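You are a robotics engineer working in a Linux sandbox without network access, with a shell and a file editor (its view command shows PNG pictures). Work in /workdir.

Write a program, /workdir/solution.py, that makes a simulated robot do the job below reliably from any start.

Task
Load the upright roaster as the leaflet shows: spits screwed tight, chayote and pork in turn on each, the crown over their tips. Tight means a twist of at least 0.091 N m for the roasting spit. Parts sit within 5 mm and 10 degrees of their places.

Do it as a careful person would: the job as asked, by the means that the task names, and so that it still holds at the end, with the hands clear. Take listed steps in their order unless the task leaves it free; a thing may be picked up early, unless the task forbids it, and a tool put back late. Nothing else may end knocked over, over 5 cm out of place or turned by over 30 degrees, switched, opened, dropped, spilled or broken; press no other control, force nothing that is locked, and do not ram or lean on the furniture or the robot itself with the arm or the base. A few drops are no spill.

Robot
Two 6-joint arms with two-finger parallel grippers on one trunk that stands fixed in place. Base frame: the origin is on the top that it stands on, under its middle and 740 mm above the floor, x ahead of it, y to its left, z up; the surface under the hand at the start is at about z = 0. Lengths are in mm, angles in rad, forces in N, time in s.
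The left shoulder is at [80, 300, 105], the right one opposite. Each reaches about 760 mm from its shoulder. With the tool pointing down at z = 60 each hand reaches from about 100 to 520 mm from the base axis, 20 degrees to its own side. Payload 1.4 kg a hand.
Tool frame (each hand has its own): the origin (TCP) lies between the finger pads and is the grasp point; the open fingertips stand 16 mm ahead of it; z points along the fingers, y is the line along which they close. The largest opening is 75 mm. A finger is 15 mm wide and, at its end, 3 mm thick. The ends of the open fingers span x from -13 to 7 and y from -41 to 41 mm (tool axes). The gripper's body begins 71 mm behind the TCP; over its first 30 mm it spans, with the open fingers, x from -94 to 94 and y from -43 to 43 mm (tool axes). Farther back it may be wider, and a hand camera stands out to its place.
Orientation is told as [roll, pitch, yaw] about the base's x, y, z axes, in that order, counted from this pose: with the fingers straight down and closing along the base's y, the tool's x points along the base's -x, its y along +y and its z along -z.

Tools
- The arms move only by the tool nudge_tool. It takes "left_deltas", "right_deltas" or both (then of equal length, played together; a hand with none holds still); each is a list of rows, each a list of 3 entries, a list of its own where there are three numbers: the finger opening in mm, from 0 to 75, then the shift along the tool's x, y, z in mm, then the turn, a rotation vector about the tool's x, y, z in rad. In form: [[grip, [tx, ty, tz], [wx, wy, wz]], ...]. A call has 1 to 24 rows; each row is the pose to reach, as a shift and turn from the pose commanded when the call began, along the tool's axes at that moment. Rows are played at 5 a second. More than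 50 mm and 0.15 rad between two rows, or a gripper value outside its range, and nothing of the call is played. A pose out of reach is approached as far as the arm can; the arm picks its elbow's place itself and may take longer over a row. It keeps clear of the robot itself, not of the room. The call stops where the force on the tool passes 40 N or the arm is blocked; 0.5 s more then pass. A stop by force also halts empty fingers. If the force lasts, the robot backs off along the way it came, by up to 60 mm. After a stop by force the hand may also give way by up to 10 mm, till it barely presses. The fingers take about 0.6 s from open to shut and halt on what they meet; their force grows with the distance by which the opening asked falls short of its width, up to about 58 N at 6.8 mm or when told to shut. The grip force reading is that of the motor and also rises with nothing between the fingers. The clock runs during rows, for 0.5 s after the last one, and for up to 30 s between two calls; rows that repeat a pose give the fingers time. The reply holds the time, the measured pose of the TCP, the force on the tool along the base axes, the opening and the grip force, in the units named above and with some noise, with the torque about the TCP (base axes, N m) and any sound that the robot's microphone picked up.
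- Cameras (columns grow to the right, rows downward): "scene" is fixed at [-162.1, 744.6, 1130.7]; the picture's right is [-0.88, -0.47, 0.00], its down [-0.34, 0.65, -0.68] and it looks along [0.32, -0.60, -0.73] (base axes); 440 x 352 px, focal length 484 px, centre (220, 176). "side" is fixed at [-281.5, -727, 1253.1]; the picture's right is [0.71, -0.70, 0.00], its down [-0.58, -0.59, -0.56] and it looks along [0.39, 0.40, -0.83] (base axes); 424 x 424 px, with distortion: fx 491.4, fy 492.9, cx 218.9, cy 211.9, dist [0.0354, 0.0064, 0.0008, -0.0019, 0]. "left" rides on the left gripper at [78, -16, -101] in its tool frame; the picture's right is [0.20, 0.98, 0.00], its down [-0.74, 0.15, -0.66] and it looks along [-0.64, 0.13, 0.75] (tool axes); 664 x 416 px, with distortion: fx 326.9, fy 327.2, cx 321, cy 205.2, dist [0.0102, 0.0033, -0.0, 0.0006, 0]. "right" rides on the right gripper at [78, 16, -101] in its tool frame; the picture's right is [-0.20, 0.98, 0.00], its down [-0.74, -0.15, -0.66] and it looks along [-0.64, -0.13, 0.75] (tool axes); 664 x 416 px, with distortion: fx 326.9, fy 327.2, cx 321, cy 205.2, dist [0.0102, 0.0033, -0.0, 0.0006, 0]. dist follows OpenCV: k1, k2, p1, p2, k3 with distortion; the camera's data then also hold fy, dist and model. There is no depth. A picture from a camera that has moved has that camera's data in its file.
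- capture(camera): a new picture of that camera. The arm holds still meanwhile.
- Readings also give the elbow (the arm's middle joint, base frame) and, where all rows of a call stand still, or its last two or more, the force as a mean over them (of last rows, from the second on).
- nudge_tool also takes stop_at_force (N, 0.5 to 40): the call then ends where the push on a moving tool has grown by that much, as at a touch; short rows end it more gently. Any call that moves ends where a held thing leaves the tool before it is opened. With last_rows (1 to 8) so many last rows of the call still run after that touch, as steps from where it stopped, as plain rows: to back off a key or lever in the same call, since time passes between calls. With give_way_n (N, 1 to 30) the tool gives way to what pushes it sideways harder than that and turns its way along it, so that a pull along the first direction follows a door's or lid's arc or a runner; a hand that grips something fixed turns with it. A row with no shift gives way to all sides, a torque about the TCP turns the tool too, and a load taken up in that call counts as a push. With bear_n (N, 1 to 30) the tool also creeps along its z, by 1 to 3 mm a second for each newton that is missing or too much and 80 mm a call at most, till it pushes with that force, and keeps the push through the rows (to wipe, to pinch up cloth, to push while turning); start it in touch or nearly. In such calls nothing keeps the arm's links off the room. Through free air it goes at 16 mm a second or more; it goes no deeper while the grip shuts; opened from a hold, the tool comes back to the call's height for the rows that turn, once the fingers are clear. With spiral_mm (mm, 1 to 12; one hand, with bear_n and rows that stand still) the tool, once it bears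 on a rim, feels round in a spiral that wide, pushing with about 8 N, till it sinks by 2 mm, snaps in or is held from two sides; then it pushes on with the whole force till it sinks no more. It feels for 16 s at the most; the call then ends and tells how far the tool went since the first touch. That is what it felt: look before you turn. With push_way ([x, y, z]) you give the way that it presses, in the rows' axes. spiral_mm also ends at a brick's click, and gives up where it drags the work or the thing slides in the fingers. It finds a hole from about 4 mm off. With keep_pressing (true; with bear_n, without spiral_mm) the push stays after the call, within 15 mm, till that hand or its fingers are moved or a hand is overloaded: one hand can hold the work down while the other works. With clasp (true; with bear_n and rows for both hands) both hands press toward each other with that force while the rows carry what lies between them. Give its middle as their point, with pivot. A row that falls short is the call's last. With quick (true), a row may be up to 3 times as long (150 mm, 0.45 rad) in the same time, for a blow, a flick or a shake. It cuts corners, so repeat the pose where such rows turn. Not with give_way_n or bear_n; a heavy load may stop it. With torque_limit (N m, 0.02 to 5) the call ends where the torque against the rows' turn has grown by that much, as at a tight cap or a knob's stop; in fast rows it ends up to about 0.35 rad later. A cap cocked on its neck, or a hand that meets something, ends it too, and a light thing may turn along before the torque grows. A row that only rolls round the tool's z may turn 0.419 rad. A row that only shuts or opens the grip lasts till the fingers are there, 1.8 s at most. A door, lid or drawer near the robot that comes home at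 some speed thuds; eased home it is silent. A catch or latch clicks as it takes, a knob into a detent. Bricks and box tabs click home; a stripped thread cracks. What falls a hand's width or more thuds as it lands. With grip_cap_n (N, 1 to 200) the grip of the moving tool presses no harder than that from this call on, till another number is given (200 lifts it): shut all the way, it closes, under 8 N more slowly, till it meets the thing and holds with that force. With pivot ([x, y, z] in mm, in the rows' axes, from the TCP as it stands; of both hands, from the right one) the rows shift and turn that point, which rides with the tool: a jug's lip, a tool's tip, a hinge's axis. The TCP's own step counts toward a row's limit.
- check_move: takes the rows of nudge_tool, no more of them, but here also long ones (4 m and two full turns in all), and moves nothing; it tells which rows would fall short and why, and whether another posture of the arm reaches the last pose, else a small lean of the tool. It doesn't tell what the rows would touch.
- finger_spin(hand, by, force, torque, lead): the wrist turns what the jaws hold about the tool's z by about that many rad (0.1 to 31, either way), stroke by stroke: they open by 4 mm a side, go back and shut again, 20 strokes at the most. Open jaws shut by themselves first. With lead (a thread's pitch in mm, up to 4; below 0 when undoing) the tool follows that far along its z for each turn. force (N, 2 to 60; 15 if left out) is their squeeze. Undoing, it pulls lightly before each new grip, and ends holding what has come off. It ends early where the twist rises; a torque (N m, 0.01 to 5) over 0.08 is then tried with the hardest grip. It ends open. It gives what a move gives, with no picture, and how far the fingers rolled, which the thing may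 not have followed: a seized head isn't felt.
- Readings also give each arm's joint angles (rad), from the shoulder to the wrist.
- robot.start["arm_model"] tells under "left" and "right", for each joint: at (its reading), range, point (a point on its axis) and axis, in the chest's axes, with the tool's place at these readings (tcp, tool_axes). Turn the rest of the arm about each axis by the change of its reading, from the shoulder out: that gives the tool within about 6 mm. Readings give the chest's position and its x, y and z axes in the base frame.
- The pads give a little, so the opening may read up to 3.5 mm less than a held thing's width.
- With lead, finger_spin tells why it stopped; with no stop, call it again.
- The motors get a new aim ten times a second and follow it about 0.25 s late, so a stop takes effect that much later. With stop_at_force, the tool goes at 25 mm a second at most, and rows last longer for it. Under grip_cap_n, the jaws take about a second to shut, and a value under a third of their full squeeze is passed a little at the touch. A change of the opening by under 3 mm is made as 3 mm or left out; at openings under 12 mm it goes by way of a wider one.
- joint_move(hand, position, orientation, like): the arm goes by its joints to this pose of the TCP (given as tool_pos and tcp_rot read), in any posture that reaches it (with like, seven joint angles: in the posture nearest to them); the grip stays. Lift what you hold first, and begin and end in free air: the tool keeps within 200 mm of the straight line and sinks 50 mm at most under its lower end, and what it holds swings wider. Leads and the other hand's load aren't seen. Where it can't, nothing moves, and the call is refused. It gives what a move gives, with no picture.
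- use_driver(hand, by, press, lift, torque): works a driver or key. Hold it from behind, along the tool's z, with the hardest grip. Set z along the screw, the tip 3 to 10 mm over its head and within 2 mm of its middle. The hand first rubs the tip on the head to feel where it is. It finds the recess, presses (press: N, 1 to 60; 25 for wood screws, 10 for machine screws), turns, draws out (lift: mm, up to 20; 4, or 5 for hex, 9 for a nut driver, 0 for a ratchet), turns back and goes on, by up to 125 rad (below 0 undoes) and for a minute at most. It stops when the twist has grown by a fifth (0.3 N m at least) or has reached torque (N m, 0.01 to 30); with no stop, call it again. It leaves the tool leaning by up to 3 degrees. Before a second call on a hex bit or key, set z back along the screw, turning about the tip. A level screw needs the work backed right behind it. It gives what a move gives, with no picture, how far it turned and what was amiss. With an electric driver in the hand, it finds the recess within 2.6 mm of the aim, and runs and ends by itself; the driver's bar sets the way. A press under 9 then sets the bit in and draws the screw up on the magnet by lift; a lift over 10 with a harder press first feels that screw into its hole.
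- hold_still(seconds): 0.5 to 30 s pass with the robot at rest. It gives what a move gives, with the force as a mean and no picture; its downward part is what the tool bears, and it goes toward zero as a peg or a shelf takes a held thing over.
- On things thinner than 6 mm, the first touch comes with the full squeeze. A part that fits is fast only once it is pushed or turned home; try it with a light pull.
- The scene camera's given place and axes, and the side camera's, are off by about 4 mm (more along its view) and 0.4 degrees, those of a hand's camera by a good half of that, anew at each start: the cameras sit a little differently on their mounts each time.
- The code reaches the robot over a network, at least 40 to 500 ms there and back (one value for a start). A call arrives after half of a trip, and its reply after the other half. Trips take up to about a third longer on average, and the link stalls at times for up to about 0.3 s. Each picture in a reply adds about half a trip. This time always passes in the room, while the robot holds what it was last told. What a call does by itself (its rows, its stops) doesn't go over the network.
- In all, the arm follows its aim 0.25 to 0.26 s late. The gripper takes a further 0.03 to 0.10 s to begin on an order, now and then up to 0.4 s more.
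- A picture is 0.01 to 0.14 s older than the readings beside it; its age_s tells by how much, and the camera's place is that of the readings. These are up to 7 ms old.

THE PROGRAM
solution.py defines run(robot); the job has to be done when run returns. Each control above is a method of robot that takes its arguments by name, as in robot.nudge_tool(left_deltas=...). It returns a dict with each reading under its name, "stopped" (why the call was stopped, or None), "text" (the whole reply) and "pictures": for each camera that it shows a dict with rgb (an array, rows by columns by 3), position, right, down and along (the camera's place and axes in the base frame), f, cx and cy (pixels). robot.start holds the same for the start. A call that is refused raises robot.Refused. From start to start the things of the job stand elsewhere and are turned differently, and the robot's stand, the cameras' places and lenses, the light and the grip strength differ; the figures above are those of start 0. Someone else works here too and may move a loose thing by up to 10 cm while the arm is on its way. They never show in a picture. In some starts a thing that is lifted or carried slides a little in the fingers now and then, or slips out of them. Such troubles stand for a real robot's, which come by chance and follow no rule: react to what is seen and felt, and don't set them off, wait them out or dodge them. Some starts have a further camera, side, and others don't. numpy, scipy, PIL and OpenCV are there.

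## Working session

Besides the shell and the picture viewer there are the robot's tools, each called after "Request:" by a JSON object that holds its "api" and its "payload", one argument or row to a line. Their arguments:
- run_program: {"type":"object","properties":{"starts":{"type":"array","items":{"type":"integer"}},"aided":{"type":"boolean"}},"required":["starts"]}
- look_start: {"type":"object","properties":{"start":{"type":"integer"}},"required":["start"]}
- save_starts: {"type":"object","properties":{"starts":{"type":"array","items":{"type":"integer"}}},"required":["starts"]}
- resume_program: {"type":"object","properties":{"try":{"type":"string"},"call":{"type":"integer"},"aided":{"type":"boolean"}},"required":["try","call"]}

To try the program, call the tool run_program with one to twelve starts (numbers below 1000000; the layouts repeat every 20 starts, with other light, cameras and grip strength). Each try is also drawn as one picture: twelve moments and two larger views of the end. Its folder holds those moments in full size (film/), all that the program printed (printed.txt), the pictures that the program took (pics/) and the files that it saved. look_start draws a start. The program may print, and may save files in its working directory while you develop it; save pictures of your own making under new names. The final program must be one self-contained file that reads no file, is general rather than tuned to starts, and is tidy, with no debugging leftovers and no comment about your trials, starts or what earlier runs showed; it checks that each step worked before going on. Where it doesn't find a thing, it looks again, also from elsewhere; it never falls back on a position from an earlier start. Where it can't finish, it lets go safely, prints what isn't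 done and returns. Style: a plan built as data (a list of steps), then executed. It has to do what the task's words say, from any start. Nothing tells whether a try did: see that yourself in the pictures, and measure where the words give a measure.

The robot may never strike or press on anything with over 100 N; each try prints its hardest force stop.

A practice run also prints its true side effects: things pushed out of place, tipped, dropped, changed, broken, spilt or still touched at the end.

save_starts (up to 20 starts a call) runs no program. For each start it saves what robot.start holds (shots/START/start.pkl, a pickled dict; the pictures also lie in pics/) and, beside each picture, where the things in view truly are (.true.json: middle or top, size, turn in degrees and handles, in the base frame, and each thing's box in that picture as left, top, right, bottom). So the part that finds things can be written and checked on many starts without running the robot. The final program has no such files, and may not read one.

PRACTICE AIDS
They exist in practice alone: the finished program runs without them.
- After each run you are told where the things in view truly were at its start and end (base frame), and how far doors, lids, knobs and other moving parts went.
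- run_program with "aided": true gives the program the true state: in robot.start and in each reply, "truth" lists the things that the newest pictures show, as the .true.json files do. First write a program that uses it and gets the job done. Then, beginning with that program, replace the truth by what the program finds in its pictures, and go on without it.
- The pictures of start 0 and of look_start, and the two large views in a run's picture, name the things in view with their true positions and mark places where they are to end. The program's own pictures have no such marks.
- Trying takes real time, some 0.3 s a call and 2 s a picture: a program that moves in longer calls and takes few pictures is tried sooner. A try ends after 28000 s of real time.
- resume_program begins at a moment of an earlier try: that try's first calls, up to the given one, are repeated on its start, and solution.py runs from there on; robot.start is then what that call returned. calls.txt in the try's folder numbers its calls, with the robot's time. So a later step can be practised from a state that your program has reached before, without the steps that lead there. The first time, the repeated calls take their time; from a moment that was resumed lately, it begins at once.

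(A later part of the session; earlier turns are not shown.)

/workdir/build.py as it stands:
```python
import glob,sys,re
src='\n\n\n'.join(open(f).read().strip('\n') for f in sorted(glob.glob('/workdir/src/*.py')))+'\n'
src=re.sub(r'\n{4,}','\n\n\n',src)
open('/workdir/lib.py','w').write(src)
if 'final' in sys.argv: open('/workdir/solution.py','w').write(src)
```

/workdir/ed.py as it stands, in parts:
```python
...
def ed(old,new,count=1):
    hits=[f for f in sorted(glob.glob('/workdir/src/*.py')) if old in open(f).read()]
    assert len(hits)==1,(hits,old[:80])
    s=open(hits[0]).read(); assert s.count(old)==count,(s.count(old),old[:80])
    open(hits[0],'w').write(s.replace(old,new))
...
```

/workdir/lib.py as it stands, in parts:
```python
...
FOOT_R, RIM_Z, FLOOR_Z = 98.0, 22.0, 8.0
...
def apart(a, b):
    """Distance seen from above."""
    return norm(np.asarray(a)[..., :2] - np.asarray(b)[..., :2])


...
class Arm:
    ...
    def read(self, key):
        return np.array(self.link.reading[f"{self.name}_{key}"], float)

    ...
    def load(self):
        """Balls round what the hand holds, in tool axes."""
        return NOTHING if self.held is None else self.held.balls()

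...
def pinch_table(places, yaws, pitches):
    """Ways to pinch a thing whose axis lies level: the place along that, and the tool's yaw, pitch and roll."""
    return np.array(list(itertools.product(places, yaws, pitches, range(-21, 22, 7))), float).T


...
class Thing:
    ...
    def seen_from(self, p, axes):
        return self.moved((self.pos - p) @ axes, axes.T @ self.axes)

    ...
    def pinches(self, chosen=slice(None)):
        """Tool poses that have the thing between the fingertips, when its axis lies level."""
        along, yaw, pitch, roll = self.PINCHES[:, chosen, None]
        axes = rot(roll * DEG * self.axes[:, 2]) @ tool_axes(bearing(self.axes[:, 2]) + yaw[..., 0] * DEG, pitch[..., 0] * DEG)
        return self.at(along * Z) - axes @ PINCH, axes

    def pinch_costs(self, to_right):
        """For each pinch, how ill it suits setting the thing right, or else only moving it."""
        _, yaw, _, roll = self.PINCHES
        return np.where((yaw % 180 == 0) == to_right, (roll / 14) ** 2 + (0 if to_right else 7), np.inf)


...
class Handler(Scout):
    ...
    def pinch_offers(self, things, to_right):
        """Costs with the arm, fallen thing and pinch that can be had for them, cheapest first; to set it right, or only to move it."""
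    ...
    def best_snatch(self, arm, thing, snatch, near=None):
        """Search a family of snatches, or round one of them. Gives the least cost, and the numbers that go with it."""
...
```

View /tmp/m.png

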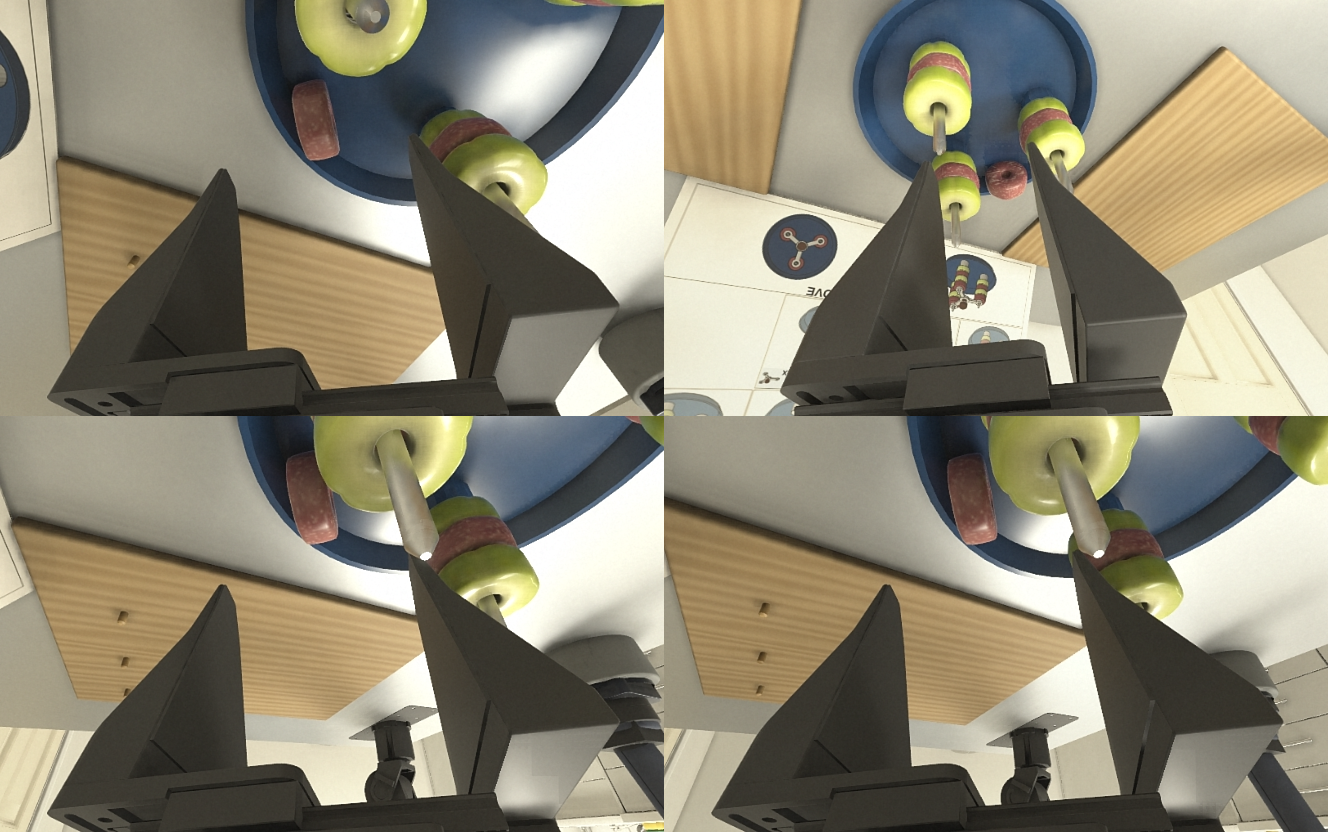

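```bash
cd /workdir && cat ed.py && grep -n "PINCH_OPENING" src/*.py && sed -n 1,148p src/e_room.py
```

```text
"""ed(file, old, new)"""
import glob
def ed(old,new,count=1):
    hits=[f for f in sorted(glob.glob('/workdir/src/*.py')) if old in open(f).read()]
    assert len(hits)==1,(hits,old[:80])
    s=open(hits[0]).read(); assert s.count(old)==count,(s.count(old),old[:80])
    open(hits[0],'w').write(s.replace(old,new))
def method(name,new,indent=4):
    """replace a whole def"""
    import re
    pad=' '*indent; pat=re.compile(r'^%sdef %s\(.*?(?=^%s(?:def |@)|^\S|\Z)'%(pad,name,pad) if indent else r'^def %s\(.*?(?=^\S|\Z)'%name,re.S|re.M)
    hits=[(f,m) for f in sorted(glob.glob('/workdir/src/*.py')) for m in [list(pat.finditer(open(f).read()))] if m]
    assert len(hits)==1 and len(hits[0][1])==1,(name,hits)
    f,(m,)=hits[0]; s=open(f).read(); old=m.group(0); tail=old[len(old.rstrip('\n')):]
    open(f,'w').write(s[:m.start()]+(new.strip('\n')+tail if new.strip() else tail[2:])+s[m.end():])
src/d_parts.py:186:    PINCHES, PINCH_OPENING = pinch_table([0], [0, 90, 180, 270], [-30, -22, -14, -7, 14, 22, 30, 38]), OPENING
src/d_parts.py:270:    PINCHES, PINCH_OPENING = pinch_table([92, 80, 66, 46], [0, 180], range(-30, 41, 5)), 20.0
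src/g_job.py:363:                costs[chosen] += self.room.costs(arm, *thing.pinches(chosen), (0, 30), thing.PINCH_OPENING, [thing])
src/g_job.py:373:        arm.opening = thing.PINCH_OPENING
# ---------------------------------------------------------------- keeping clear
TRAVEL_Z, GUARD, ARMS_APART = 24.0, 8.0, 25.0


class Room:
    """What the hands must keep clear of: balls round the things and the robot, the ground and the leaflet."""

    def __init__(self, arms):
        self.arms, self.roaster, self.ground, self.things = arms, None, None, []
        self.mast = balls(np.outer(np.arange(0, 500, 40), Z), 55.0)

    @property
    def posts(self):
        return np.concatenate([self.mast] + [arm.post for arm in self.arms])

    def other(self, arm):
        return self.arms[arm is self.arms[0]]

    def clutter(self, but=()):
        """Balls round all that is on the table."""
        found = [thing.balls() for thing in [self.roaster, *self.things] if thing is not None and thing not in but]
        found += [arm.post for arm in self.arms if arm not in but] + ([self.ground.pegs] if self.ground else [])
        return np.concatenate(found + [self.mast])

    def off_leaflet(self, points):
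        """How far points are from the leaflet; till that is measured, from a wall behind the roaster."""
        if self.roaster is None:
            return np.full(points.shape[:-1], np.inf)
        leaflet = self.ground.leaflet if self.ground else Leaflet(self.roaster.pos + (FOOT_R + 25) * X)
        x, y, z = np.moveaxis((points - leaflet.pos) @ leaflet.axes, -1, 0)
        ahead = z * np.sin(Leaflet.LEAN - DEG) - x * np.cos(Leaflet.LEAN - DEG)
        return np.maximum(ahead, np.abs(y) - Leaflet.HALF - 4) if self.ground else ahead

    def gaps(self, arm, q, gap, load, but, floor):
        """For each posture, the least distance of the hand and its load from the room, and of the arm from the robot itself.

        With no floor given, the hand is at work: the other arm is parked, the ground's true shape counts,
        and the fingertips and the load may touch it.
        """
        p, axes, joint_axes, joints = arm.chain.links(np.atleast_2d(q))
        hulls, points = hand_shape(round(gap), arm.side)
        corners = p[:, None] + points @ np.swapaxes(axes, 1, 2)
        ground = self.ground.height(corners, 2.0) - 8 * np.clip(points[:, 2] / TIP_Z, 0, 1) if floor is None else floor
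        motor = joints[:, 4, None] + 55 * joint_axes[:, 4, None] * [[-1], [1]]
        held = p[:, None] + load[:, :3] @ np.swapaxes(axes, 1, 2)
        above = np.inf if floor is None else held[..., 2] - floor
        least = np.full((len(p), 2), 50.0)
        least[:, 0] = np.hstack([least, corners[..., 2] - ground, self.off_leaflet(corners), self.off_leaflet(motor) - 45,
                                 np.minimum(above, self.off_leaflet(held)) - load[:, 3]]).min(1)
        other, clutter = self.other(arm), self.clutter([arm, *but])
        other = np.concatenate([other.body(other.parked if floor is None else other.q), other.post]) + [0, 0, 0, ARMS_APART]
        links = np.concatenate([arm.body(np.atleast_2d(q), hand=False), balls(joints[:, 4], 46.0)[:, None]], 1)
        least = np.minimum(least, np.column_stack([between(links[:, -2:], clutter), between(links, np.concatenate([self.mast, other])) + 15]))
        fixed = np.concatenate([clutter, other, arm.post])
        upper = joints[:, 1, None] + (joints[:, 2] - joints[:, 1])[:, None] * np.linspace(0.15, 1, 8)[:, None]
        local = (np.concatenate([np.broadcast_to(fixed[:, :3], (len(p), len(fixed), 3)), upper], 1) - p[:, None]) @ axes
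        radii = np.concatenate([fixed[:, 3], np.full(8, 38.0)])
        own = np.intp(np.arange(len(radii)) >= len(fixed) - len(arm.post))
        for low, high, faces in hulls:
            box = norm(np.maximum(0, np.maximum(low - local, local - high)))
            i, k = np.nonzero(box - radii < least[:, own].clip(0.1))
            inside = (local[i, k] @ faces[:, :3].T + faces[:, 3]).max(1)
            np.minimum.at(least, (i, own[k]), np.where(inside > 0, np.maximum(inside, box[i, k]), inside) - radii[k])
        if len(load):
            i, k = np.nonzero(norm(local - load[:, :3].mean(0)) - radii < 130)
            np.minimum.at(least, (i, own[k]), between(balls(local[i, k], radii[k])[:, None], load))
        return least

    def clearance(self, arm, q, floor=BOARD_Z):
        """For each posture, how far the hand as it is now stays from everything."""
        return (self.gaps(arm, q, max(arm.gap, arm.opening), arm.load, (), floor) - [0, GUARD]).min(1)

    def gaps_at_work(self, arm, q, gap, but):
        """The two gaps of a hand at work, each the least over the first axis of some postures."""
        parts = np.array_split(q.reshape(-1, 6), 1 + q.size // 1500)
        return np.concatenate([self.gaps(arm, part, gap, NOTHING, but, None) for part in parts]).reshape(len(q), -1, 2).min(0).T

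    def costs(self, arm, p, axes, lifts, gap, but=()):
        """How awkward it is to work at each pose and at some heights above it; infinite where it can't be done."""
        cost, way = np.full(p.shape[:-1], np.inf), np.stack([p + lift * Z for lift in lifts])
        q, slack = arm.chain.solve(way, axes)
        slack = slack.min(0)
        good = slack > 0.02
        if good.any():
            clear, own = self.gaps_at_work(arm, q[:, good], gap, but)
            cramp = 0.08 / slack[good] + 8 / np.clip(clear, 1, 15) + (np.maximum(30 - own, 0) / 8) ** 2
            cost[good] = np.where((clear > 2.5) & (own > -5), cramp + arm.reluctance(q[-1, good]), np.inf)
        return cost

    def raised(self, arm, q, rise):
        """A posture above another, the tool swung outward as far as the wrist needs."""
        p, axes = arm.chain.pose(q)
        out = heading(bearing(p - arm.chain.base))
        swings = rot(np.outer(np.arange(0, 50, 6) * DEG, np.cross(out, Z)))
        postures, slack = arm.chain.solve(p + rise * Z, swings @ axes, q)
        return postures[np.argmax(slack > 0.01)] if rise > 0 and slack.max() > 0.01 else q

    def detours(self, arm, start, goal):
        """Ways from one posture to another: straight, then ever higher, then by random postures on the way."""
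        yield []
        heights = arm.chain.pose(np.array([start, goal]))[0][:, 2]
        chance = np.random.default_rng(0)
        for level in (50, 80, 110, 150, 190, 240):
            ends = [self.raised(arm, q, max(level - z, 0)) for q, z in zip((start, goal), heights)]
            yield ends
        for level in (0, 80, 130, 190) * 40:
            ends = [self.raised(arm, q, max(level - z, 0)) for q, z in zip((start, goal), heights)]
            middles = (ends[0] + ends[1]) / 2 + chance.normal(0, 0.35, (30, 6))
            middles = middles[arm.chain.slack(middles) > 0.03]
            if len(middles):
                yield [ends[0], middles[np.argmax(self.clearance(arm, middles))], ends[1]]

    def route(self, arm, goal, margin=16.0):
        """Postures that lead to a goal, as low as is safe."""
        start = arm.q
        ends = self.clearance(arm, [start, goal], floor=TRAVEL_Z) - 1.5
        best, most = None, -0.5 * margin
        for via in self.detours(arm, start, goal) if arm.admits(goal) else ():
            way = [start, *via, goal]
            path = np.concatenate([np.linspace(a, b, 2 + int(np.abs(b - a).max() / 0.025)) for a, b in zip(way, way[1:])])
            p = arm.chain.pose(path)[0]
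            gone = np.cumsum(norm(np.diff(p, axis=0, prepend=p[:1])))
            wanted = np.minimum(margin, np.minimum(ends[0] + 0.1 * gone, ends[1] + 0.1 * (gone[-1] - gone)))
            spare = np.min(self.clearance(arm, path, floor=TRAVEL_Z) - wanted)
            if spare > most and arm.passes(path):
                best, most = [*via, goal], spare
            if most >= 0:
                break
        if best is None:
            arm.shunned.append(goal)
            raise NoWay(f"no clear way for the {arm.name} hand")
        return best

    def travel(self, arm, goal):
        """Go to a posture. Where the robot's command has strayed from ours on the way, bring the two together."""
        arm.sag = np.zeros(6)
        arm.follow(self.route(arm, goal) + [goal] * 2)
        if norm(arm.pose()[0] - arm.chain.pose(goal)[0]) > 6:
            arm.rest()
            arm.follow([goal] * 2)

    def go(self, arm, p, axes):
        q, slack = arm.chain.solve(p, axes)
        if slack < 0:
            raise NoWay(f"the {arm.name} hand doesn't reach there")
        self.travel(arm, q)
```

```bash
cd /workdir && python3 - <<'E'
from ed import *
ed("""    PINCHES, PINCH_OPENING = pinch_table([0], [0, 90, 180, 270], [-30, -22, -14, -7, 14, 22, 30, 38]), OPENING
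""","""    PINCHES = pinch_table([0], [0, 90, 180, 270], [-30, -22, -14, -7, 14, 22, 30, 38])
""")
ed("""    PINCHES, PINCH_OPENING = pinch_table([92, 80, 66, 46], [0, 180], range(-30, 41, 5)), 20.0
""","""    PINCHES = pinch_table([92, 80, 66, 46], [0, 180], range(-30, 41, 5))
""")
ed('''    def pinch_costs(self, to_right):
        """For each pinch, how ill''','''    def pinch_opening(self, pinch):
        return self.seen_from(*self.pinches(pinch)).width + 14.5

    def pinch_costs(self, to_right):
        """For each pinch, how ill''')
ed("(0, 30), thing.PINCH_OPENING, [thing])","(0, 30), thing.pinch_opening(chosen[0]), [thing])")
ed("arm.opening = thing.PINCH_OPENING","arm.opening = thing.pinch_opening(pinch)")
E
python3 build.py && cat harness.py | head -150; cat stub.py; ls runs/060_start120/ck_* | tail -12
```

```text
"""dev harness: logging, checkpoints, fit pictures"""
import sys,pickle,time,traceback,os,glob,functools,json,warnings
warnings.filterwarnings('ignore',category=DeprecationWarning)
import lib
from lib import *
from ds import drawn,crop
np.set_printoptions(precision=1,suppress=True,linewidth=200)
S=dict(n=0,t=0.0,depth=0,truth=[],k=0,log=None)
def log(*a): print('%6.1f'%S['t'],' '*S['depth']+' '.join(str(x) for x in a),file=S['log'],flush=True)
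def cfg():
    try: return json.load(open('/workdir/cfg.json'))
    except Exception: return {}
class Proxy:
    def __init__(s,r): s.r=r; s.start=r.start; s.Refused=r.Refused
    def __getattr__(s,n):
        def f(**k):
            try: o=getattr(s.r,n)(**k)
            except s.Refused as e: log('#REFUSED',n,e); raise
            S['n']+=1; S['t']=o.get('time',S['t'])
            if o.get('truth'): S['truth']=o['truth']
            if n=='check_move' and 'every row' not in o['text']:
                S['cm']=S.get('cm',0)+1
                if S['cm']<4 or S['cm']%100==0: log('#%d check'%S['n'],S['cm'],len(list(k.values())[0]),o['text'][:260])
            elif n!='check_move': S['cm']=0
            h=k.get('hand') or ('left' if 'left_deltas' in k else 'right' if 'right_deltas' in k else None)
            if h and h+'_tool_pos' in o:
                rows=k.get(h+'_deltas'); opt={a:b for a,b in k.items() if 'deltas' not in a and a not in('position','orientation','like','hand')}
                extra={a:b for a,b in o.items() if not any(w in a for w in ('mean force','allow a turn','stopped','text','pictures','truth','time','_tool_pos','tcp_rot','wrist_force','ft_torque','finger_','joint angles','elbow','chest'))}
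                log('#%d'%S['n'],n[:5],h[0],len(rows) if rows else '',opt or '','p',np.array(o[h+'_tool_pos']),'F',np.array(o[h+'_wrist_force']),'Tz %.2f'%o[h+'_ft_torque'][2],'gap',o[h+'_finger_gap'],o[h+'_finger_force'],(o['stopped'] or '')[:150],extra or '')
            return o
        return f
def tname(t): return getattr(t,'name',type(t).__name__)
def desc(t):
    if isinstance(t,Thing): return '%s@%s tilt%.0f yaw%.0f'%(tname(t)[:5],t.pos,t.tilt/DEG,bearing(t.axes[:,0 if t.tilt<.8 else 2])/DEG)
    if isinstance(t,Arm): return t.name
    if isinstance(t,type): return t.__name__
    if isinstance(t,(list,tuple)): return '['+','.join(desc(x) for x in t[:3])+']'
    if isinstance(t,dict): return '{'+','.join(desc(x) for x in t)+'}'
    if isinstance(t,np.ndarray): return str(t) if t.size<=3 else 'arr'
    if isinstance(t,View): return 'view%d'%getattr(t,'n',0)
    if isinstance(t,float): return '%.2f'%t
    return str(t)[:40]
def traced(cls,name):
    f=getattr(cls,name)
    @functools.wraps(f)
    def g(self,*a,**k):
        log('>',name,*[desc(x) for x in a]); S['depth']+=1; c=time.process_time()
        try: r=f(self,*a,**k)
        except Trouble as e: S['depth']-=1; log('<',name,'TROUBLE',e); raise
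        except Exception: S['depth']-=1; log('<',name,'BUG',traceback.format_exc()[-700:]); print('BUG in',name); raise
        S['depth']-=1; c=time.process_time()-c
        if r is not None or c>3: log('<',name,desc(r),'cpu%.1f'%c)
        return r
    setattr(cls,name,g)
def near_truth(t):
    key=tname(t).split()[0].replace('roaster','foot'); c=t.at(56*Z) if isinstance(t,Spit) else t.at(15*Z) if isinstance(t,Crown) else t.at(11*Z) if isinstance(t,Roaster) else t.pos
    L=[x for x in S['truth'] if key in x['name']]
    if not L: return ''
    x=min(L,key=lambda x:norm(np.array(x['centre'])-c)); d=c-x['centre']
    return 'vs truth %s tilt%d yaw%d'%(d,x['tilt'],x['yaw']) if norm(d)<60 else ''
def slim(v):
    d={k:x for k,x in vars(v).items() if k in('pos','axes','focal','centre','dist','gain','tool','q','gap','n')}
    d['free']=cv2.imencode('.png',v.free)[1]; d['png']=cv2.imencode('.png',v.raw)[1]; return d
def fat(d):
    v=View.__new__(View); vars(v).update(d); v.free=cv2.imdecode(d['free'],0); v.raw=cv2.imdecode(d['png'],1); return v
def install():
    for cls in (Scout,Handler,Job):
        for name,f in list(vars(cls).items()):
            if callable(f) and not name.startswith('_') and name not in cfg().get('quiet',[])+['by_distance','look','use','park','pick_costs','fit_costs','heights','over_place','look_over','pinch_offers','beds','spots','hold_offers','admitted','look_from','hold_costs','move_on','allows','snatch_costs','empty_hands'][:] : traced(cls,name)
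    for name in ('lower','settle'): traced(Arm,name)
    play0=Arm.play
    def play2(self,postures,**k):
        q0=self.q; r=play0(self,postures,**k)
        e=self.nominal.pose(self.q)[0]-self.nominal.pose(self.aim)[0]
        if norm(e)>5: log('  OFF',self.name,e,'dq',(self.q-self.aim)/DEG,'q',self.q/DEG,'slack %.2f'%self.chain.slack(self.aim[None])[0])
        if cfg().get('lag'):
            with np.printoptions(precision=2): log('  lag',(self.q-postures[-1])/DEG,'moved',(self.q-q0)/DEG,'sag',self.sag/DEG)
        return r
    Arm.play=play2
    look=Arm.look
    def look2(self):
        v=look(self); v.n=S['n']; return v
    Arm.look=look2
    fit0=lib.fit
    def fit2(thing,views,ways,*a,**k):
        r=fit0(thing,views,ways,*a,**k)
        if len(views)==1 and sys._getframe(1).f_code.co_name!='refit':
            S['k']+=1; v=views[0]; os.makedirs('fits',exist_ok=True); nm='fits/%03d_%03d_%s'%(v.n,S['k'],tname(thing)[:5])
            log('fit',nm,desc(r),'moved',r.pos-thing.pos,'turn',rotvec(r.axes@thing.axes.T)/DEG,'share %.2f'%r.share,near_truth(r))
            pickle.dump((thing,slim(v),ways,a,k,r,S['truth']),open(nm+'.pkl','wb'))
        return r
    lib.fit=fit2
    cal0=lib.calibrate
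    def cal2(arm,sightings,foot,first):
        r=cal0(arm,sightings,foot,first); log('calibrated',arm.name,len(sightings),'misfit %.2f'%r[1],desc(r[0]),near_truth(r[0]),'offsets',(arm.nominal.at-arm.chain.at)/DEG); return r
    lib.calibrate=cal2
    st0=lib.take_stock
    def st2(views,*a):
        r=st0(views,*a)
        for t in r: log('stock',desc(t),'share %.2f'%t.share,near_truth(t))
        if cfg().get('stock'): pickle.dump(([slim(v) for v in views],a,r,S['truth']),open('stock_%04d.pkl'%S['n'],'wb'))
        return r
    lib.take_stock=st2
def install_drops(every):
    th0=Job.thread; done=set()
    def th2(self,arm,k):
        ro=self.room.roaster; key=(k,len(ro.stacks[k]))
        if key in done or isinstance(arm.held,Crown) or (key[0]+key[1])%every: return th0(self,arm,k)
        done.add(key); ch=np.random.default_rng([int(abs(ro.pos[0])),int(abs(ro.pos[1])),*key])
        turn=self.best_turn(arm,k); hover,_=self.heights(ro.place(type(arm.held),k)); p,axes=self.over_place(arm,k,turn,hover+6); stud=ro.at(ro.STUDS[k])
        for _ in range(20):
            d=ch.uniform(10,40)*heading(ch.uniform(0,6.28))
            if apart(stud+d,ro.pos)>70: continue
            try: self.room.go(arm,p+d,axes)
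            except NoWay: continue
            log('DROP at',(stud+d-ro.pos)[:2]); arm.held=None; arm.grip(54); self.site=ro.pos; raise Trouble('dropped on purpose')
        return th0(self,arm,k)
    Job.thread=th2
    rec0=Job.recover
    def rec2(self):
        rec0(self); checkpoint(self,S['step'])
    Job.recover=rec2
def checkpoint(job,i):
    rb,job.link.robot=job.link.robot,None
    for a in job.arms: a.lens.shed()
    pickle.dump((i,job,S['truth']),open('ck_%04d.pkl'%S['n'],'wb')); job.link.robot=rb
def run(robot):
    S['log']=open('log.txt','a'); install(); rb=Proxy(robot); C=cfg()
    try:
        if robot.start['time']<0.01: job,first=Job(rb),0; S['truth']=robot.start.get('truth',[])
        else:
            d,n=C['resume']; first,job,S['truth']=pickle.load(open(f'/workdir/runs/{d}/ck_{n:04d}.pkl','rb')); S['n']=n
            job.link.robot=rb; job.link.reading.update({k:v for k,v in robot.start.items() if k!='pictures'})
        if C.get('drop'): install_drops(C['drop'])
        if C.get('tries'): lib.TRIES=C['tries']
        if C.get('script'):
            import importlib; return importlib.import_module(C['script']).main(job,log,S)
        for i,(title,step,args) in list(enumerate(PLAN))[first:C.get('last',99)+1]:
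            log('=== step',i,title,'call',S['n']); S['step']=i; checkpoint(job,i)
            if not carry_out(job,title,getattr(Job,step.__name__),args):
                print('FAILED at',i,title); break
        else: checkpoint(job,i+1)
        import resource; print('end t=%.0f cpu=%.0f mem=%d'%(S['t'],time.process_time(),resource.getrusage(0).ru_maxrss/1000))
    except Exception:
        traceback.print_exc(file=S['log']); S['log'].flush(); print(traceback.format_exc()[-600:])
import sys
sys.path.insert(0,'/workdir')
from harness import run
runs/060_start120/ck_1746.pkl
runs/060_start120/ck_1783.pkl
runs/060_start120/ck_1870.pkl
runs/060_start120/ck_1915.pkl
runs/060_start120/ck_1951.pkl
runs/060_start120/ck_2117.pkl
runs/060_start120/ck_2174.pkl
runs/060_start120/ck_2242.pkl
runs/060_start120/ck_2307.pkl
runs/060_start120/ck_2362.pkl
runs/060_start120/ck_2417.pkl
runs/060_start120/ck_2475.pkl
```

```bash
cd /workdir && cat > t90.py <<'E'
import pickle,numpy as np
from lib import *
np.set_printoptions(precision=1,suppress=True)
i,job,T=pickle.load(open('runs/060_start120/ck_2307.pkl','rb'))
for a in job.arms: a.shunned.clear()
th=[t for t in job.room.things if apart(t.middle,job.room.roaster.pos)<FOOT_R]
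print([(t.name,t.pos) for t in th])
for r in (True,False):
    print(r,[(round(c,1),a.name,t.PINCHES[:,p],t.pinch_opening(p)) for c,a,t,p in job.pinch_offers(th,r)[:4]])
for s in th[0].SNATCHES:
    for a in job.arms: print(s.opening,a.name,job.best_snatch(a,th[0],s))
E
python3 t90.py
```

```text
[('pork round', array([385.5, -90.1,  26.4]))]
True []
False []
48.0 left (np.float64(9.294834606337995), array([-0.2, -0.2,  1.4,  0.1, -3. ,  0. , -2.5]))
48.0 right (np.float64(7.895244677235427), array([-0.1, -0.2,  1.2,  0.7, -2.7,  0. ,  2.5]))
28.0 left (np.float64(3.2277897039657715), array([-1.4,  0.1,  2.5, -0. , -7.6, -8. ,  0. ]))
28.0 right (np.float64(7.059823513507764), array([-2.6,  0.1, -3. ,  0.9,  8. ,  2.9,  0. ]))
28.0 left (inf, None)
28.0 right (np.float64(3.119356592496502), array([ 1.5, -0.1, -3.1, -0.5,  4. ,  6.3,  0. ]))
```

```bash
cd /workdir && python3 build.py final && cp solution.py final_v3.py && wc -l solution.py && python3 -m pyflakes solution.py 2>&1 | head; grep -n "open(\|truth\|pickle\|imwrite\|start [0-9]\|trial" solution.py; python3 - <<'E'
import ast,re,collections
s=open('/workdir/solution.py').read()
t=ast.parse(s)
names=set()
for n in ast.walk(t):
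    if isinstance(n,(ast.FunctionDef,ast.ClassDef)): names.add(n.name)
    if isinstance(n,ast.Name) and isinstance(n.ctx,ast.Store) and n.id.isupper(): names.add(n.id)
c=collections.Counter(re.findall(r'\w+',s))
print([n for n in names if c[n]<2])
E
head -40 solution.py
```

```text
2394 solution.py
python3.13: No module named pyflakes
[]
"""Load the upright roaster: three spits, four layers of rounds, the crown."""
import contextlib
import copy
import itertools
import operator
from functools import cached_property, lru_cache

import cv2
import numpy as np
from scipy import ndimage
from scipy.spatial import ConvexHull

# ---------------------------------------------------------------- the parts (mm)
FOOT_R, RIM_Z, FLOOR_Z = 98.0, 22.0, 8.0
STUD_CIRCLE, STUD_R, STUD_H = 52.0, 3.0, 12.0
NUT_R, NUT_H, ROD_R, SPIT_L = 14.0, 22.0, 3.0, 112.0
ROUND_R, ROUND_H, HOLE_R = 20.0, 17.0, 5.0
CROWN_H, KNOB_R, KNOB_Z = 6.5, 12.0, 30.0
BOARD_Z, TABLE_HALF = 10.0, 555.0
MIDDLE = 3  # the crown's place, after those on the studs 0, 1 and 2
TWIST = 0.2  # N m, well over the 0.091 that counts as tight

# ---------------------------------------------------------------- the robot
HANDS = ("left", "right")
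JOINTS = [0, 1, 3, 4, 5, 6]
TIP_Z, OPEN = 16.0, 75.0
DOWN = np.diag([-1.0, 1.0, -1.0])
X, Y, Z = np.eye(3)
PAD, PINCH, NOTHING = 10.0 * Z, 11.0 * Z, np.zeros((0, 4))
DEG = np.pi / 180
STROKE_PACE = 6.7  # degrees a row


class Trouble(Exception):
    """A step did not work this time."""


class NoWay(Trouble):
    """No clear way leads to a posture."""
```

Request:
{"api": "run_program", "payload": {
  "starts": [135,136,138,139,140,146,142,144]
}}

```text
start 135: the program ran to its end; ended at 1701 s after 1096 calls; force stops 0; side effects: none; picture: runs/061_start135/film.png
truly, at the start (base frame, mm): roaster foot middle [398.0, -258.0, 11.0], turned -87.0 degrees; chayote round middle [276.0, 159.0, 19.0], turned 103.0 degrees; pork round middle [238.0, -396.0, 19.0], turned -173.0 degrees; chayote round middle [179.0, -17.0, 14.0], turned -113.0 degrees; pork round middle [324.0, -460.0, 19.0], turned -90.0 degrees; chayote round middle [268.0, 94.0, 19.0], turned -4.0 degrees; pork round middle [168.0, -448.0, 9.0], turned 86.0 degrees; chayote round middle [271.0, -70.0, 19.0], turned -65.0 degrees; pork round middle [324.0, -540.0, 19.0], turned -90.0 degrees; chayote round middle [149.0, -84.0, 9.0], turned -9.0 degrees; pork round middle [161.0, -625.0, 9.0], turned 168.0 degrees; chayote round middle [219.0, 147.0, 19.0], turned 0.0 degrees; pork round middle [364.0, -652.0, 19.0], turned 63.0 degrees; roaster crown middle [496.0, -552.0, 25.0], turned -170.0 degrees; roasting spit middle [404.0, 173.0, 14.0], turned -50.0 degrees; roasting spit middle [339.0, 35.0, 20.0], turned 109.0 degrees
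truly, at the end (base frame, mm): roaster foot middle [398.0, -258.0, 11.0], turned -88.0 degrees; chayote round middle [374.0, -303.0, 72.0], turned 44.0 degrees; pork round middle [451.0, -255.0, 89.0], turned -35.0 degrees; chayote round middle [451.0, -256.0, 39.0], turned 82.0 degrees; pork round middle [449.0, -255.0, 55.0], turned -58.0 degrees; chayote round middle [450.0, -255.0, 72.0], turned -64.0 degrees; pork round middle [370.0, -214.0, 89.0], turned 165.0 degrees; chayote round middle [370.0, -213.0, 39.0], turned -77.0 degrees; pork round middle [374.0, -305.0, 55.0], turned -43.0 degrees; chayote round middle [373.0, -304.0, 39.0], turned -69.0 degrees; pork round middle [369.0, -215.0, 55.0], turned -132.0 degrees; chayote round middle [371.0, -215.0, 72.0], turned -27.0 degrees; pork round middle [375.0, -305.0, 89.0], turned 80.0 degrees; roaster crown middle [412.0, -257.0, 113.0], turned -88.0 degrees; roasting spit middle [374.0, -304.0, 64.0], turned 143.0 degrees; roasting spit middle [370.0, -214.0, 64.0], turned 17.0 degrees
The roaster is loaded.

start 136: the program ran to its end; ended at 1825 s after 1257 calls; force stops 0; side effects: none; picture: runs/061_start136/film.png
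truly, at the start (base frame, mm): roaster foot middle [351.0, -49.0, 11.0], turned -95.0 degrees; chayote round middle [153.0, 303.0, 9.0], turned 84.0 degrees; pork round middle [213.0, -194.0, 19.0], turned -166.0 degrees; chayote round middle [242.0, 350.0, 19.0], turned -11.0 degrees; pork round middle [324.0, -217.0, 19.0], turned -70.0 degrees; chayote round middle [291.0, 252.0, 19.0], turned -143.0 degrees; pork round middle [265.0, -354.0, 19.0], turned -173.0 degrees; chayote round middle [156.0, 376.0, 9.0], turned 173.0 degrees; pork round middle [356.0, -288.0, 19.0], turned 146.0 degrees; chayote round middle [227.0, 128.0, 19.0], turned -144.0 degrees; pork round middle [317.0, -448.0, 19.0], turned -107.0 degrees; chayote round middle [324.0, 170.0, 19.0], turned -90.0 degrees; pork round middle [432.0, -407.0, 19.0], turned -58.0 degrees; roaster crown middle [452.0, -310.0, 25.0], turned -90.0 degrees; roasting spit middle [457.0, 255.0, 20.0], turned 86.0 degrees; roasting spit middle [396.0, 273.0, 20.0], turned 112.0 degrees
truly, at the end (base frame, mm): roaster foot middle [351.0, -51.0, 11.0], turned -94.0 degrees; chayote round middle [321.0, -95.0, 72.0], turned 15.0 degrees; pork round middle [404.0, -54.0, 55.0], turned 114.0 degrees; chayote round middle [403.0, -53.0, 72.0], turned -150.0 degrees; pork round middle [321.0, -94.0, 55.0], turned -11.0 degrees; chayote round middle [321.0, -93.0, 39.0], turned 95.0 degrees; pork round middle [321.0, -95.0, 89.0], turned -134.0 degrees; chayote round middle [328.0, -3.0, 72.0], turned 171.0 degrees; pork round middle [327.0, -5.0, 55.0], turned 127.0 degrees; chayote round middle [404.0, -55.0, 39.0], turned -176.0 degrees; pork round middle [404.0, -55.0, 89.0], turned 42.0 degrees; chayote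 round middle [328.0, -3.0, 39.0], turned -157.0 degrees; pork round middle [327.0, -5.0, 89.0], turned 16.0 degrees; roaster crown middle [364.0, -53.0, 113.0], turned -94.0 degrees; roasting spit middle [328.0, -4.0, 64.0], turned -86.0 degrees; roasting spit middle [403.0, -54.0, 64.0], turned 46.0 degrees
screw spit 2 tight: no grip is within reach
The roaster is loaded.

start 138: the program ran to its end; ended at 1805 s after 1268 calls; force stops 0; side effects: none; picture: runs/061_start138/film.png
truly, at the start (base frame, mm): roaster foot middle [344.0, -145.0, 11.0], turned -90.0 degrees; chayote round middle [303.0, 279.0, 19.0], turned -128.0 degrees; pork round middle [315.0, -422.0, 19.0], turned -161.0 degrees; chayote round middle [268.0, 44.0, 19.0], turned 81.0 degrees; pork round middle [324.0, -360.0, 19.0], turned -90.0 degrees; chayote round middle [239.0, 291.0, 15.0], turned 5.0 degrees; pork round middle [219.0, -353.0, 19.0], turned 96.0 degrees; chayote round middle [260.0, 103.0, 19.0], turned -12.0 degrees; pork round middle [467.0, -512.0, 19.0], turned 168.0 degrees; chayote round middle [179.0, 157.0, 14.0], turned 76.0 degrees; pork round middle [236.0, -581.0, 15.0], turned 163.0 degrees; chayote round middle [154.0, 228.0, 9.0], turned 164.0 degrees; pork round middle [366.0, -555.0, 19.0], turned 79.0 degrees; roaster crown middle [452.0, -410.0, 25.0], turned -90.0 degrees; roasting spit middle [493.0, 253.0, 18.0], turned 50.0 degrees; roasting spit middle [379.0, 214.0, 20.0], turned 39.0 degrees
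truly, at the end (base frame, mm): roaster foot middle [345.0, -147.0, 11.0], turned -91.0 degrees; chayote round middle [318.0, -101.0, 72.0], turned -97.0 degrees; pork round middle [395.0, -146.0, 55.0], turned -147.0 degrees; chayote round middle [396.0, -148.0, 39.0], turned 13.0 degrees; pork round middle [318.0, -101.0, 55.0], turned -43.0 degrees; chayote round middle [396.0, -147.0, 72.0], turned 147.0 degrees; pork round middle [318.0, -102.0, 89.0], turned -144.0 degrees; chayote round middle [318.0, -102.0, 39.0], turned -29.0 degrees; pork round middle [317.0, -192.0, 89.0], turned -146.0 degrees; chayote round middle [319.0, -191.0, 39.0], turned -6.0 degrees; pork round middle [318.0, -191.0, 55.0], turned -92.0 degrees; chayote round middle [318.0, -191.0, 72.0], turned 27.0 degrees; pork round middle [395.0, -147.0, 89.0], turned 138.0 degrees; roaster crown middle [359.0, -147.0, 113.0], turned -91.0 degrees; roasting spit middle [397.0, -147.0, 64.0], turned 39.0 degrees; roasting spit middle [318.0, -191.0, 64.0], turned -21.0 degrees
put a pork round on spit 1 (layer 2): the pork round is not where it was
put a chayote round on spit 1 (layer 3): the chayote round doesn't sit in the hand as it should
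The roaster is loaded.

start 139: the program ran to its end; ended at 1747 s after 1193 calls; force stops 0; side effects: none; picture: runs/061_start139/film.png
truly, at the start (base frame, mm): roaster foot middle [363.0, -47.0, 11.0], turned -23.0 degrees; chayote round middle [295.0, 153.0, 19.0], turned -106.0 degrees; pork round middle [181.0, -457.0, 14.0], turned -158.0 degrees; chayote round middle [189.0, 378.0, 15.0], turned 61.0 degrees; pork round middle [324.0, -260.0, 19.0], turned -90.0 degrees; chayote round middle [242.0, 268.0, 19.0], turned 98.0 degrees; pork round middle [211.0, -302.0, 19.0], turned -107.0 degrees; chayote round middle [318.0, 294.0, 19.0], turned -2.0 degrees; pork round middle [324.0, -340.0, 19.0], turned -90.0 degrees; chayote round middle [147.0, 227.0, 9.0], turned 30.0 degrees; pork round middle [169.0, -373.0, 9.0], turned -94.0 degrees; chayote round middle [207.0, 144.0, 19.0], turned -122.0 degrees; pork round middle [331.0, -461.0, 19.0], turned -141.0 degrees; roaster crown middle [449.0, -357.0, 25.0], turned 21.0 degrees; roasting spit middle [430.0, 351.0, 19.0], turned 111.0 degrees; roasting spit middle [415.0, 266.0, 20.0], turned -144.0 degrees
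truly, at the end (base frame, mm): roaster foot middle [363.0, -48.0, 11.0], turned -24.0 degrees; chayote round middle [383.0, 0.0, 39.0], turned 172.0 degrees; pork round middle [385.0, 0.0, 55.0], turned 54.0 degrees; chayote round middle [392.0, -91.0, 72.0], turned -43.0 degrees; pork round middle [383.0, -1.0, 89.0], turned 37.0 degrees; chayote round middle [383.0, 0.0, 72.0], turned -12.0 degrees; pork round middle [310.0, -53.0, 89.0], turned -42.0 degrees; chayote round middle [395.0, -90.0, 39.0], turned -126.0 degrees; pork round middle [393.0, -91.0, 55.0], turned 51.0 degrees; chayote round middle [312.0, -52.0, 72.0], turned -161.0 degrees; pork round middle [393.0, -89.0, 89.0], turned -72.0 degrees; chayote round middle [311.0, -54.0, 39.0], turned -147.0 degrees; pork round middle [312.0, -54.0, 55.0], turned -74.0 degrees; roaster crown middle [350.0, -50.0, 113.0], turned 97.0 degrees; roasting spit middle [394.0, -90.0, 64.0], turned 149.0 degrees; roasting spit middle [311.0, -53.0, 64.0], turned 15.0 degrees
set spit 1 on its stud: the left hand lost its hold
The roaster is loaded.

start 140: the program ran to its end; ended at 1910 s after 1392 calls; force stops 0; side effects: none; picture: runs/061_start140/film.png
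truly, at the start (base frame, mm): roaster foot middle [337.0, -151.0, 11.0], turned -86.0 degrees; chayote round middle [229.0, 289.0, 16.0], turned 97.0 degrees; pork round middle [230.0, -384.0, 19.0], turned -176.0 degrees; chayote round middle [292.0, 259.0, 19.0], turned -178.0 degrees; pork round middle [348.0, -377.0, 19.0], turned -114.0 degrees; chayote round middle [185.0, 215.0, 15.0], turned 36.0 degrees; pork round middle [296.0, -528.0, 19.0], turned 178.0 degrees; chayote round middle [289.0, 1.0, 19.0], turned -79.0 degrees; pork round middle [324.0, -440.0, 19.0], turned -90.0 degrees; chayote round middle [214.0, -7.0, 16.0], turned -135.0 degrees; chayote round middle [150.0, 80.0, 9.0], turned 163.0 degrees; pork round middle [355.0, -530.0, 19.0], turned 178.0 degrees; roaster crown middle [474.0, -480.0, 25.0], turned -126.0 degrees; roasting spit middle [357.0, 283.0, 14.0], turned -21.0 degrees; roasting spit middle [495.0, 244.0, 19.0], turned 88.0 degrees; roasting spit middle [502.0, 23.0, 18.0], turned -87.0 degrees
truly, at the end (base frame, mm): roaster foot middle [338.0, -151.0, 11.0], turned -86.0 degrees; chayote round middle [316.0, -199.0, 72.0], turned -72.0 degrees; pork round middle [389.0, -149.0, 89.0], turned 127.0 degrees; chayote round middle [309.0, -107.0, 72.0], turned 51.0 degrees; pork round middle [309.0, -109.0, 55.0], turned -78.0 degrees; chayote round middle [391.0, -148.0, 72.0], turned -91.0 degrees; pork round middle [315.0, -197.0, 55.0], turned -105.0 degrees; chayote round middle [315.0, -198.0, 39.0], turned -103.0 degrees; pork round middle [389.0, -148.0, 55.0], turned -27.0 degrees; chayote round middle [390.0, -148.0, 39.0], turned 164.0 degrees; pork round middle [314.0, -197.0, 89.0], turned -156.0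 degrees; chayote round middle [308.0, -108.0, 39.0], turned 122.0 degrees; pork round middle [310.0, -109.0, 89.0], turned -133.0 degrees; roaster crown middle [351.0, -151.0, 113.0], turned -86.0 degrees; roasting spit middle [390.0, -148.0, 64.0], turned -102.0 degrees; roasting spit middle [315.0, -198.0, 64.0], turned -39.0 degrees
put a pork round on spit 1 (layer 2): the right hand lost its hold
put a pork round on spit 2 (layer 2): the right hand lost its hold
put a pork round on spit 3 (layer 2): the right hand lost its hold
put the crown over the tips: the right hand lost its hold
The roaster is loaded.

start 146: the program ran to its end; ended at 1589 s after 1112 calls; force stops 0; side effects: none; picture: runs/061_start146/film.png
truly, at the start (base frame, mm): roaster foot middle [338.0, -52.0, 11.0], turned -97.0 degrees; chayote round middle [200.0, 290.0, 19.0], turned -126.0 degrees; pork round middle [215.0, -201.0, 19.0], turned 14.0 degrees; chayote round middle [294.0, 342.0, 19.0], turned -75.0 degrees; pork round middle [429.0, -414.0, 19.0], turned -152.0 degrees; chayote round middle [167.0, 367.0, 9.0], turned -176.0 degrees; pork round middle [169.0, -469.0, 9.0], turned 144.0 degrees; chayote round middle [258.0, 129.0, 19.0], turned -2.0 degrees; pork round middle [324.0, -340.0, 19.0], turned -90.0 degrees; chayote round middle [230.0, 215.0, 19.0], turned 83.0 degrees; pork round middle [168.0, -369.0, 9.0], turned 74.0 degrees; chayote round middle [161.0, 153.0, 9.0], turned -42.0 degrees; pork round middle [324.0, -420.0, 19.0], turned -90.0 degrees; roaster crown middle [460.0, -287.0, 25.0], turned -92.0 degrees; roasting spit middle [376.0, 231.0, 20.0], turned 90.0 degrees; roasting spit middle [417.0, 298.0, 20.0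], turned 92.0 degrees
truly, at the end (base frame, mm): roaster foot middle [337.0, -52.0, 11.0], turned -97.0 degrees; chayote round middle [317.0, -3.0, 72.0], turned -73.0 degrees; pork round middle [390.0, -59.0, 55.0], turned 111.0 degrees; chayote round middle [305.0, -93.0, 39.0], turned -52.0 degrees; pork round middle [389.0, -60.0, 89.0], turned -98.0 degrees; chayote round middle [306.0, -93.0, 72.0], turned 32.0 degrees; pork round middle [317.0, -6.0, 89.0], turned 154.0 degrees; chayote round middle [318.0, -4.0, 39.0], turned -101.0 degrees; pork round middle [307.0, -94.0, 55.0], turned -4.0 degrees; chayote round middle [390.0, -59.0, 72.0], turned 45.0 degrees; pork round middle [307.0, -95.0, 89.0], turned 79.0 degrees; chayote round middle [388.0, -60.0, 39.0], turned -78.0 degrees; pork round middle [316.0, -6.0, 55.0], turned 39.0 degrees; roaster crown middle [351.0, -55.0, 113.0], turned -97.0 degrees; roasting spit middle [306.0, -94.0, 64.0], turned 42.0 degrees; roasting spit middle [389.0, -58.0, 64.0], turned -105.0 degrees
The roaster is loaded.

start 142: the program ran to its end; ended at 1943 s after 1250 calls; force stops 0; side effects: none; picture: runs/061_start142/film.png
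truly, at the start (base frame, mm): roaster foot middle [387.0, 46.0, 11.0], turned -176.0 degrees; chayote round middle [238.0, 475.0, 19.0], turned -25.0 degrees; pork round middle [199.0, -327.0, 19.0], turned 166.0 degrees; chayote round middle [253.0, 351.0, 19.0], turned 149.0 degrees; pork round middle [324.0, -160.0, 19.0], turned -90.0 degrees; chayote round middle [165.0, 412.0, 9.0], turned 106.0 degrees; pork round middle [158.0, -207.0, 9.0], turned -154.0 degrees; chayote round middle [258.0, 273.0, 19.0], turned 103.0 degrees; pork round middle [393.0, -180.0, 19.0], turned -105.0 degrees; chayote round middle [180.0, 194.0, 9.0], turned 2.0 degrees; pork round middle [291.0, -361.0, 19.0], turned -172.0 degrees; chayote round middle [188.0, 258.0, 15.0], turned 63.0 degrees; pork round middle [355.0, -312.0, 19.0], turned 37.0 degrees; roaster crown middle [509.0, -249.0, 25.0], turned -135.0 degrees; roasting spit middle [340.0, 481.0, 15.0], turned 128.0 degrees; roasting spit middle [371.0, 336.0, 20.0], turned 81.0 degrees
truly, at the end (base frame, mm): roaster foot middle [387.0, 46.0, 11.0], turned -175.0 degrees; chayote round middle [390.0, -5.0, 39.0], turned -20.0 degrees; pork round middle [339.0, 68.0, 89.0], turned 46.0 degrees; chayote round middle [340.0, 68.0, 39.0], turned 35.0 degrees; pork round middle [431.0, 75.0, 55.0], turned -58.0 degrees; chayote round middle [429.0, 76.0, 72.0], turned 123.0 degrees; pork round middle [430.0, 75.0, 89.0], turned -76.0 degrees; chayote round middle [428.0, 76.0, 39.0], turned -29.0 degrees; pork round middle [341.0, 68.0, 55.0], turned -71.0 degrees; chayote round middle [392.0, -7.0, 72.0], turned 97.0 degrees; pork round middle [391.0, -7.0, 89.0], turned -19.0 degrees; chayote round middle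 [340.0, 69.0, 72.0], turned 116.0 degrees; pork round middle [390.0, -5.0, 55.0], turned 161.0 degrees; roaster crown middle [397.0, 54.0, 113.0], turned -55.0 degrees; roasting spit middle [391.0, -6.0, 64.0], turned 32.0 degrees; roasting spit middle [430.0, 76.0, 64.0], turned 75.0 degrees
put a chayote round on spit 2 (layer 1): the fingers didn't shut on the chayote round
put a pork round on spit 3 (layer 4): the right hand lost its hold
The roaster is loaded.

start 144: the program ran to its end; ended at 1778 s after 1173 calls; force stops 0; side effects: none; picture: runs/061_start144/film.png
truly, at the start (base frame, mm): roaster foot middle [344.0, 55.0, 11.0], turned -90.0 degrees; chayote round middle [244.0, 430.0, 19.0], turned -90.0 degrees; pork round middle [262.0, -122.0, 19.0], turned -23.0 degrees; chayote round middle [307.0, 433.0, 19.0], turned 28.0 degrees; pork round middle [324.0, -160.0, 19.0], turned -90.0 degrees; chayote round middle [167.0, 191.0, 9.0], turned -58.0 degrees; pork round middle [189.0, -156.0, 15.0], turned -58.0 degrees; chayote round middle [148.0, 299.0, 9.0], turned -25.0 degrees; pork round middle [324.0, -240.0, 19.0], turned -90.0 degrees; chayote round middle [176.0, 460.0, 9.0], turned -155.0 degrees; pork round middle [184.0, -256.0, 14.0], turned -8.0 degrees; chayote round middle [256.0, 235.0, 19.0], turned -130.0 degrees; pork round middle [390.0, -333.0, 19.0], turned -123.0 degrees; roaster crown middle [422.0, -167.0, 25.0], turned -96.0 degrees; roasting spit middle [533.0, 296.0, 17.0], turned -1.0 degrees; roasting spit middle [400.0, 367.0, 20.0], turned 2.0 degrees
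truly, at the end (base frame, mm): roaster foot middle [344.0, 55.0, 11.0], turned -90.0 degrees; chayote round middle [318.0, 100.0, 39.0], turned -179.0 degrees; pork round middle [395.0, 55.0, 55.0], turned 6.0 degrees; chayote round middle [395.0, 56.0, 39.0], turned 58.0 degrees; pork round middle [319.0, 10.0, 55.0], turned -75.0 degrees; chayote round middle [318.0, 101.0, 72.0], turned -104.0 degrees; pork round middle [319.0, 100.0, 55.0], turned 48.0 degrees; chayote round middle [319.0, 10.0, 72.0], turned 124.0 degrees; pork round middle [318.0, 99.0, 89.0], turned -119.0 degrees; chayote round middle [394.0, 55.0, 72.0], turned 24.0 degrees; pork round middle [318.0, 10.0, 89.0], turned -32.0 degrees; chayote round middle [318.0, 10.0, 39.0], turned -56.0 degrees; pork round middle [396.0, 55.0, 89.0], turned -123.0 degrees; roaster crown middle [357.0, 55.0, 113.0], turned -91.0 degrees; roasting spit middle [318.0, 10.0, 64.0], turned -173.0 degrees; roasting spit middle [396.0, 55.0, 64.0], turned 106.0 degrees
The roaster is loaded.
```

```bash
cd /workdir && cmp solution.py final_v3.py && ls runs | tail -9 && ls runs/061_start140 runs/061_start140/film && python3 -c "
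from PIL import Image
print(Image.open('runs/061_start140/film.png').size)"
```

```text
060_start133
061_start135
061_start136
061_start138
061_start139
061_start140
061_start142
061_start144
061_start146
runs/061_start140:
calls.txt
film
film.png
pics
printed.txt
solution.py

runs/061_start140/film:
00_0s.png
01_47s.png
02_102s.png
03_190s.png
04_301s.png
05_466s.png
06_645s.png
07_840s.png
08_1038s.png
09_1279s.png
10_1574s.png
11_1910s.png
(1280, 1000)
```

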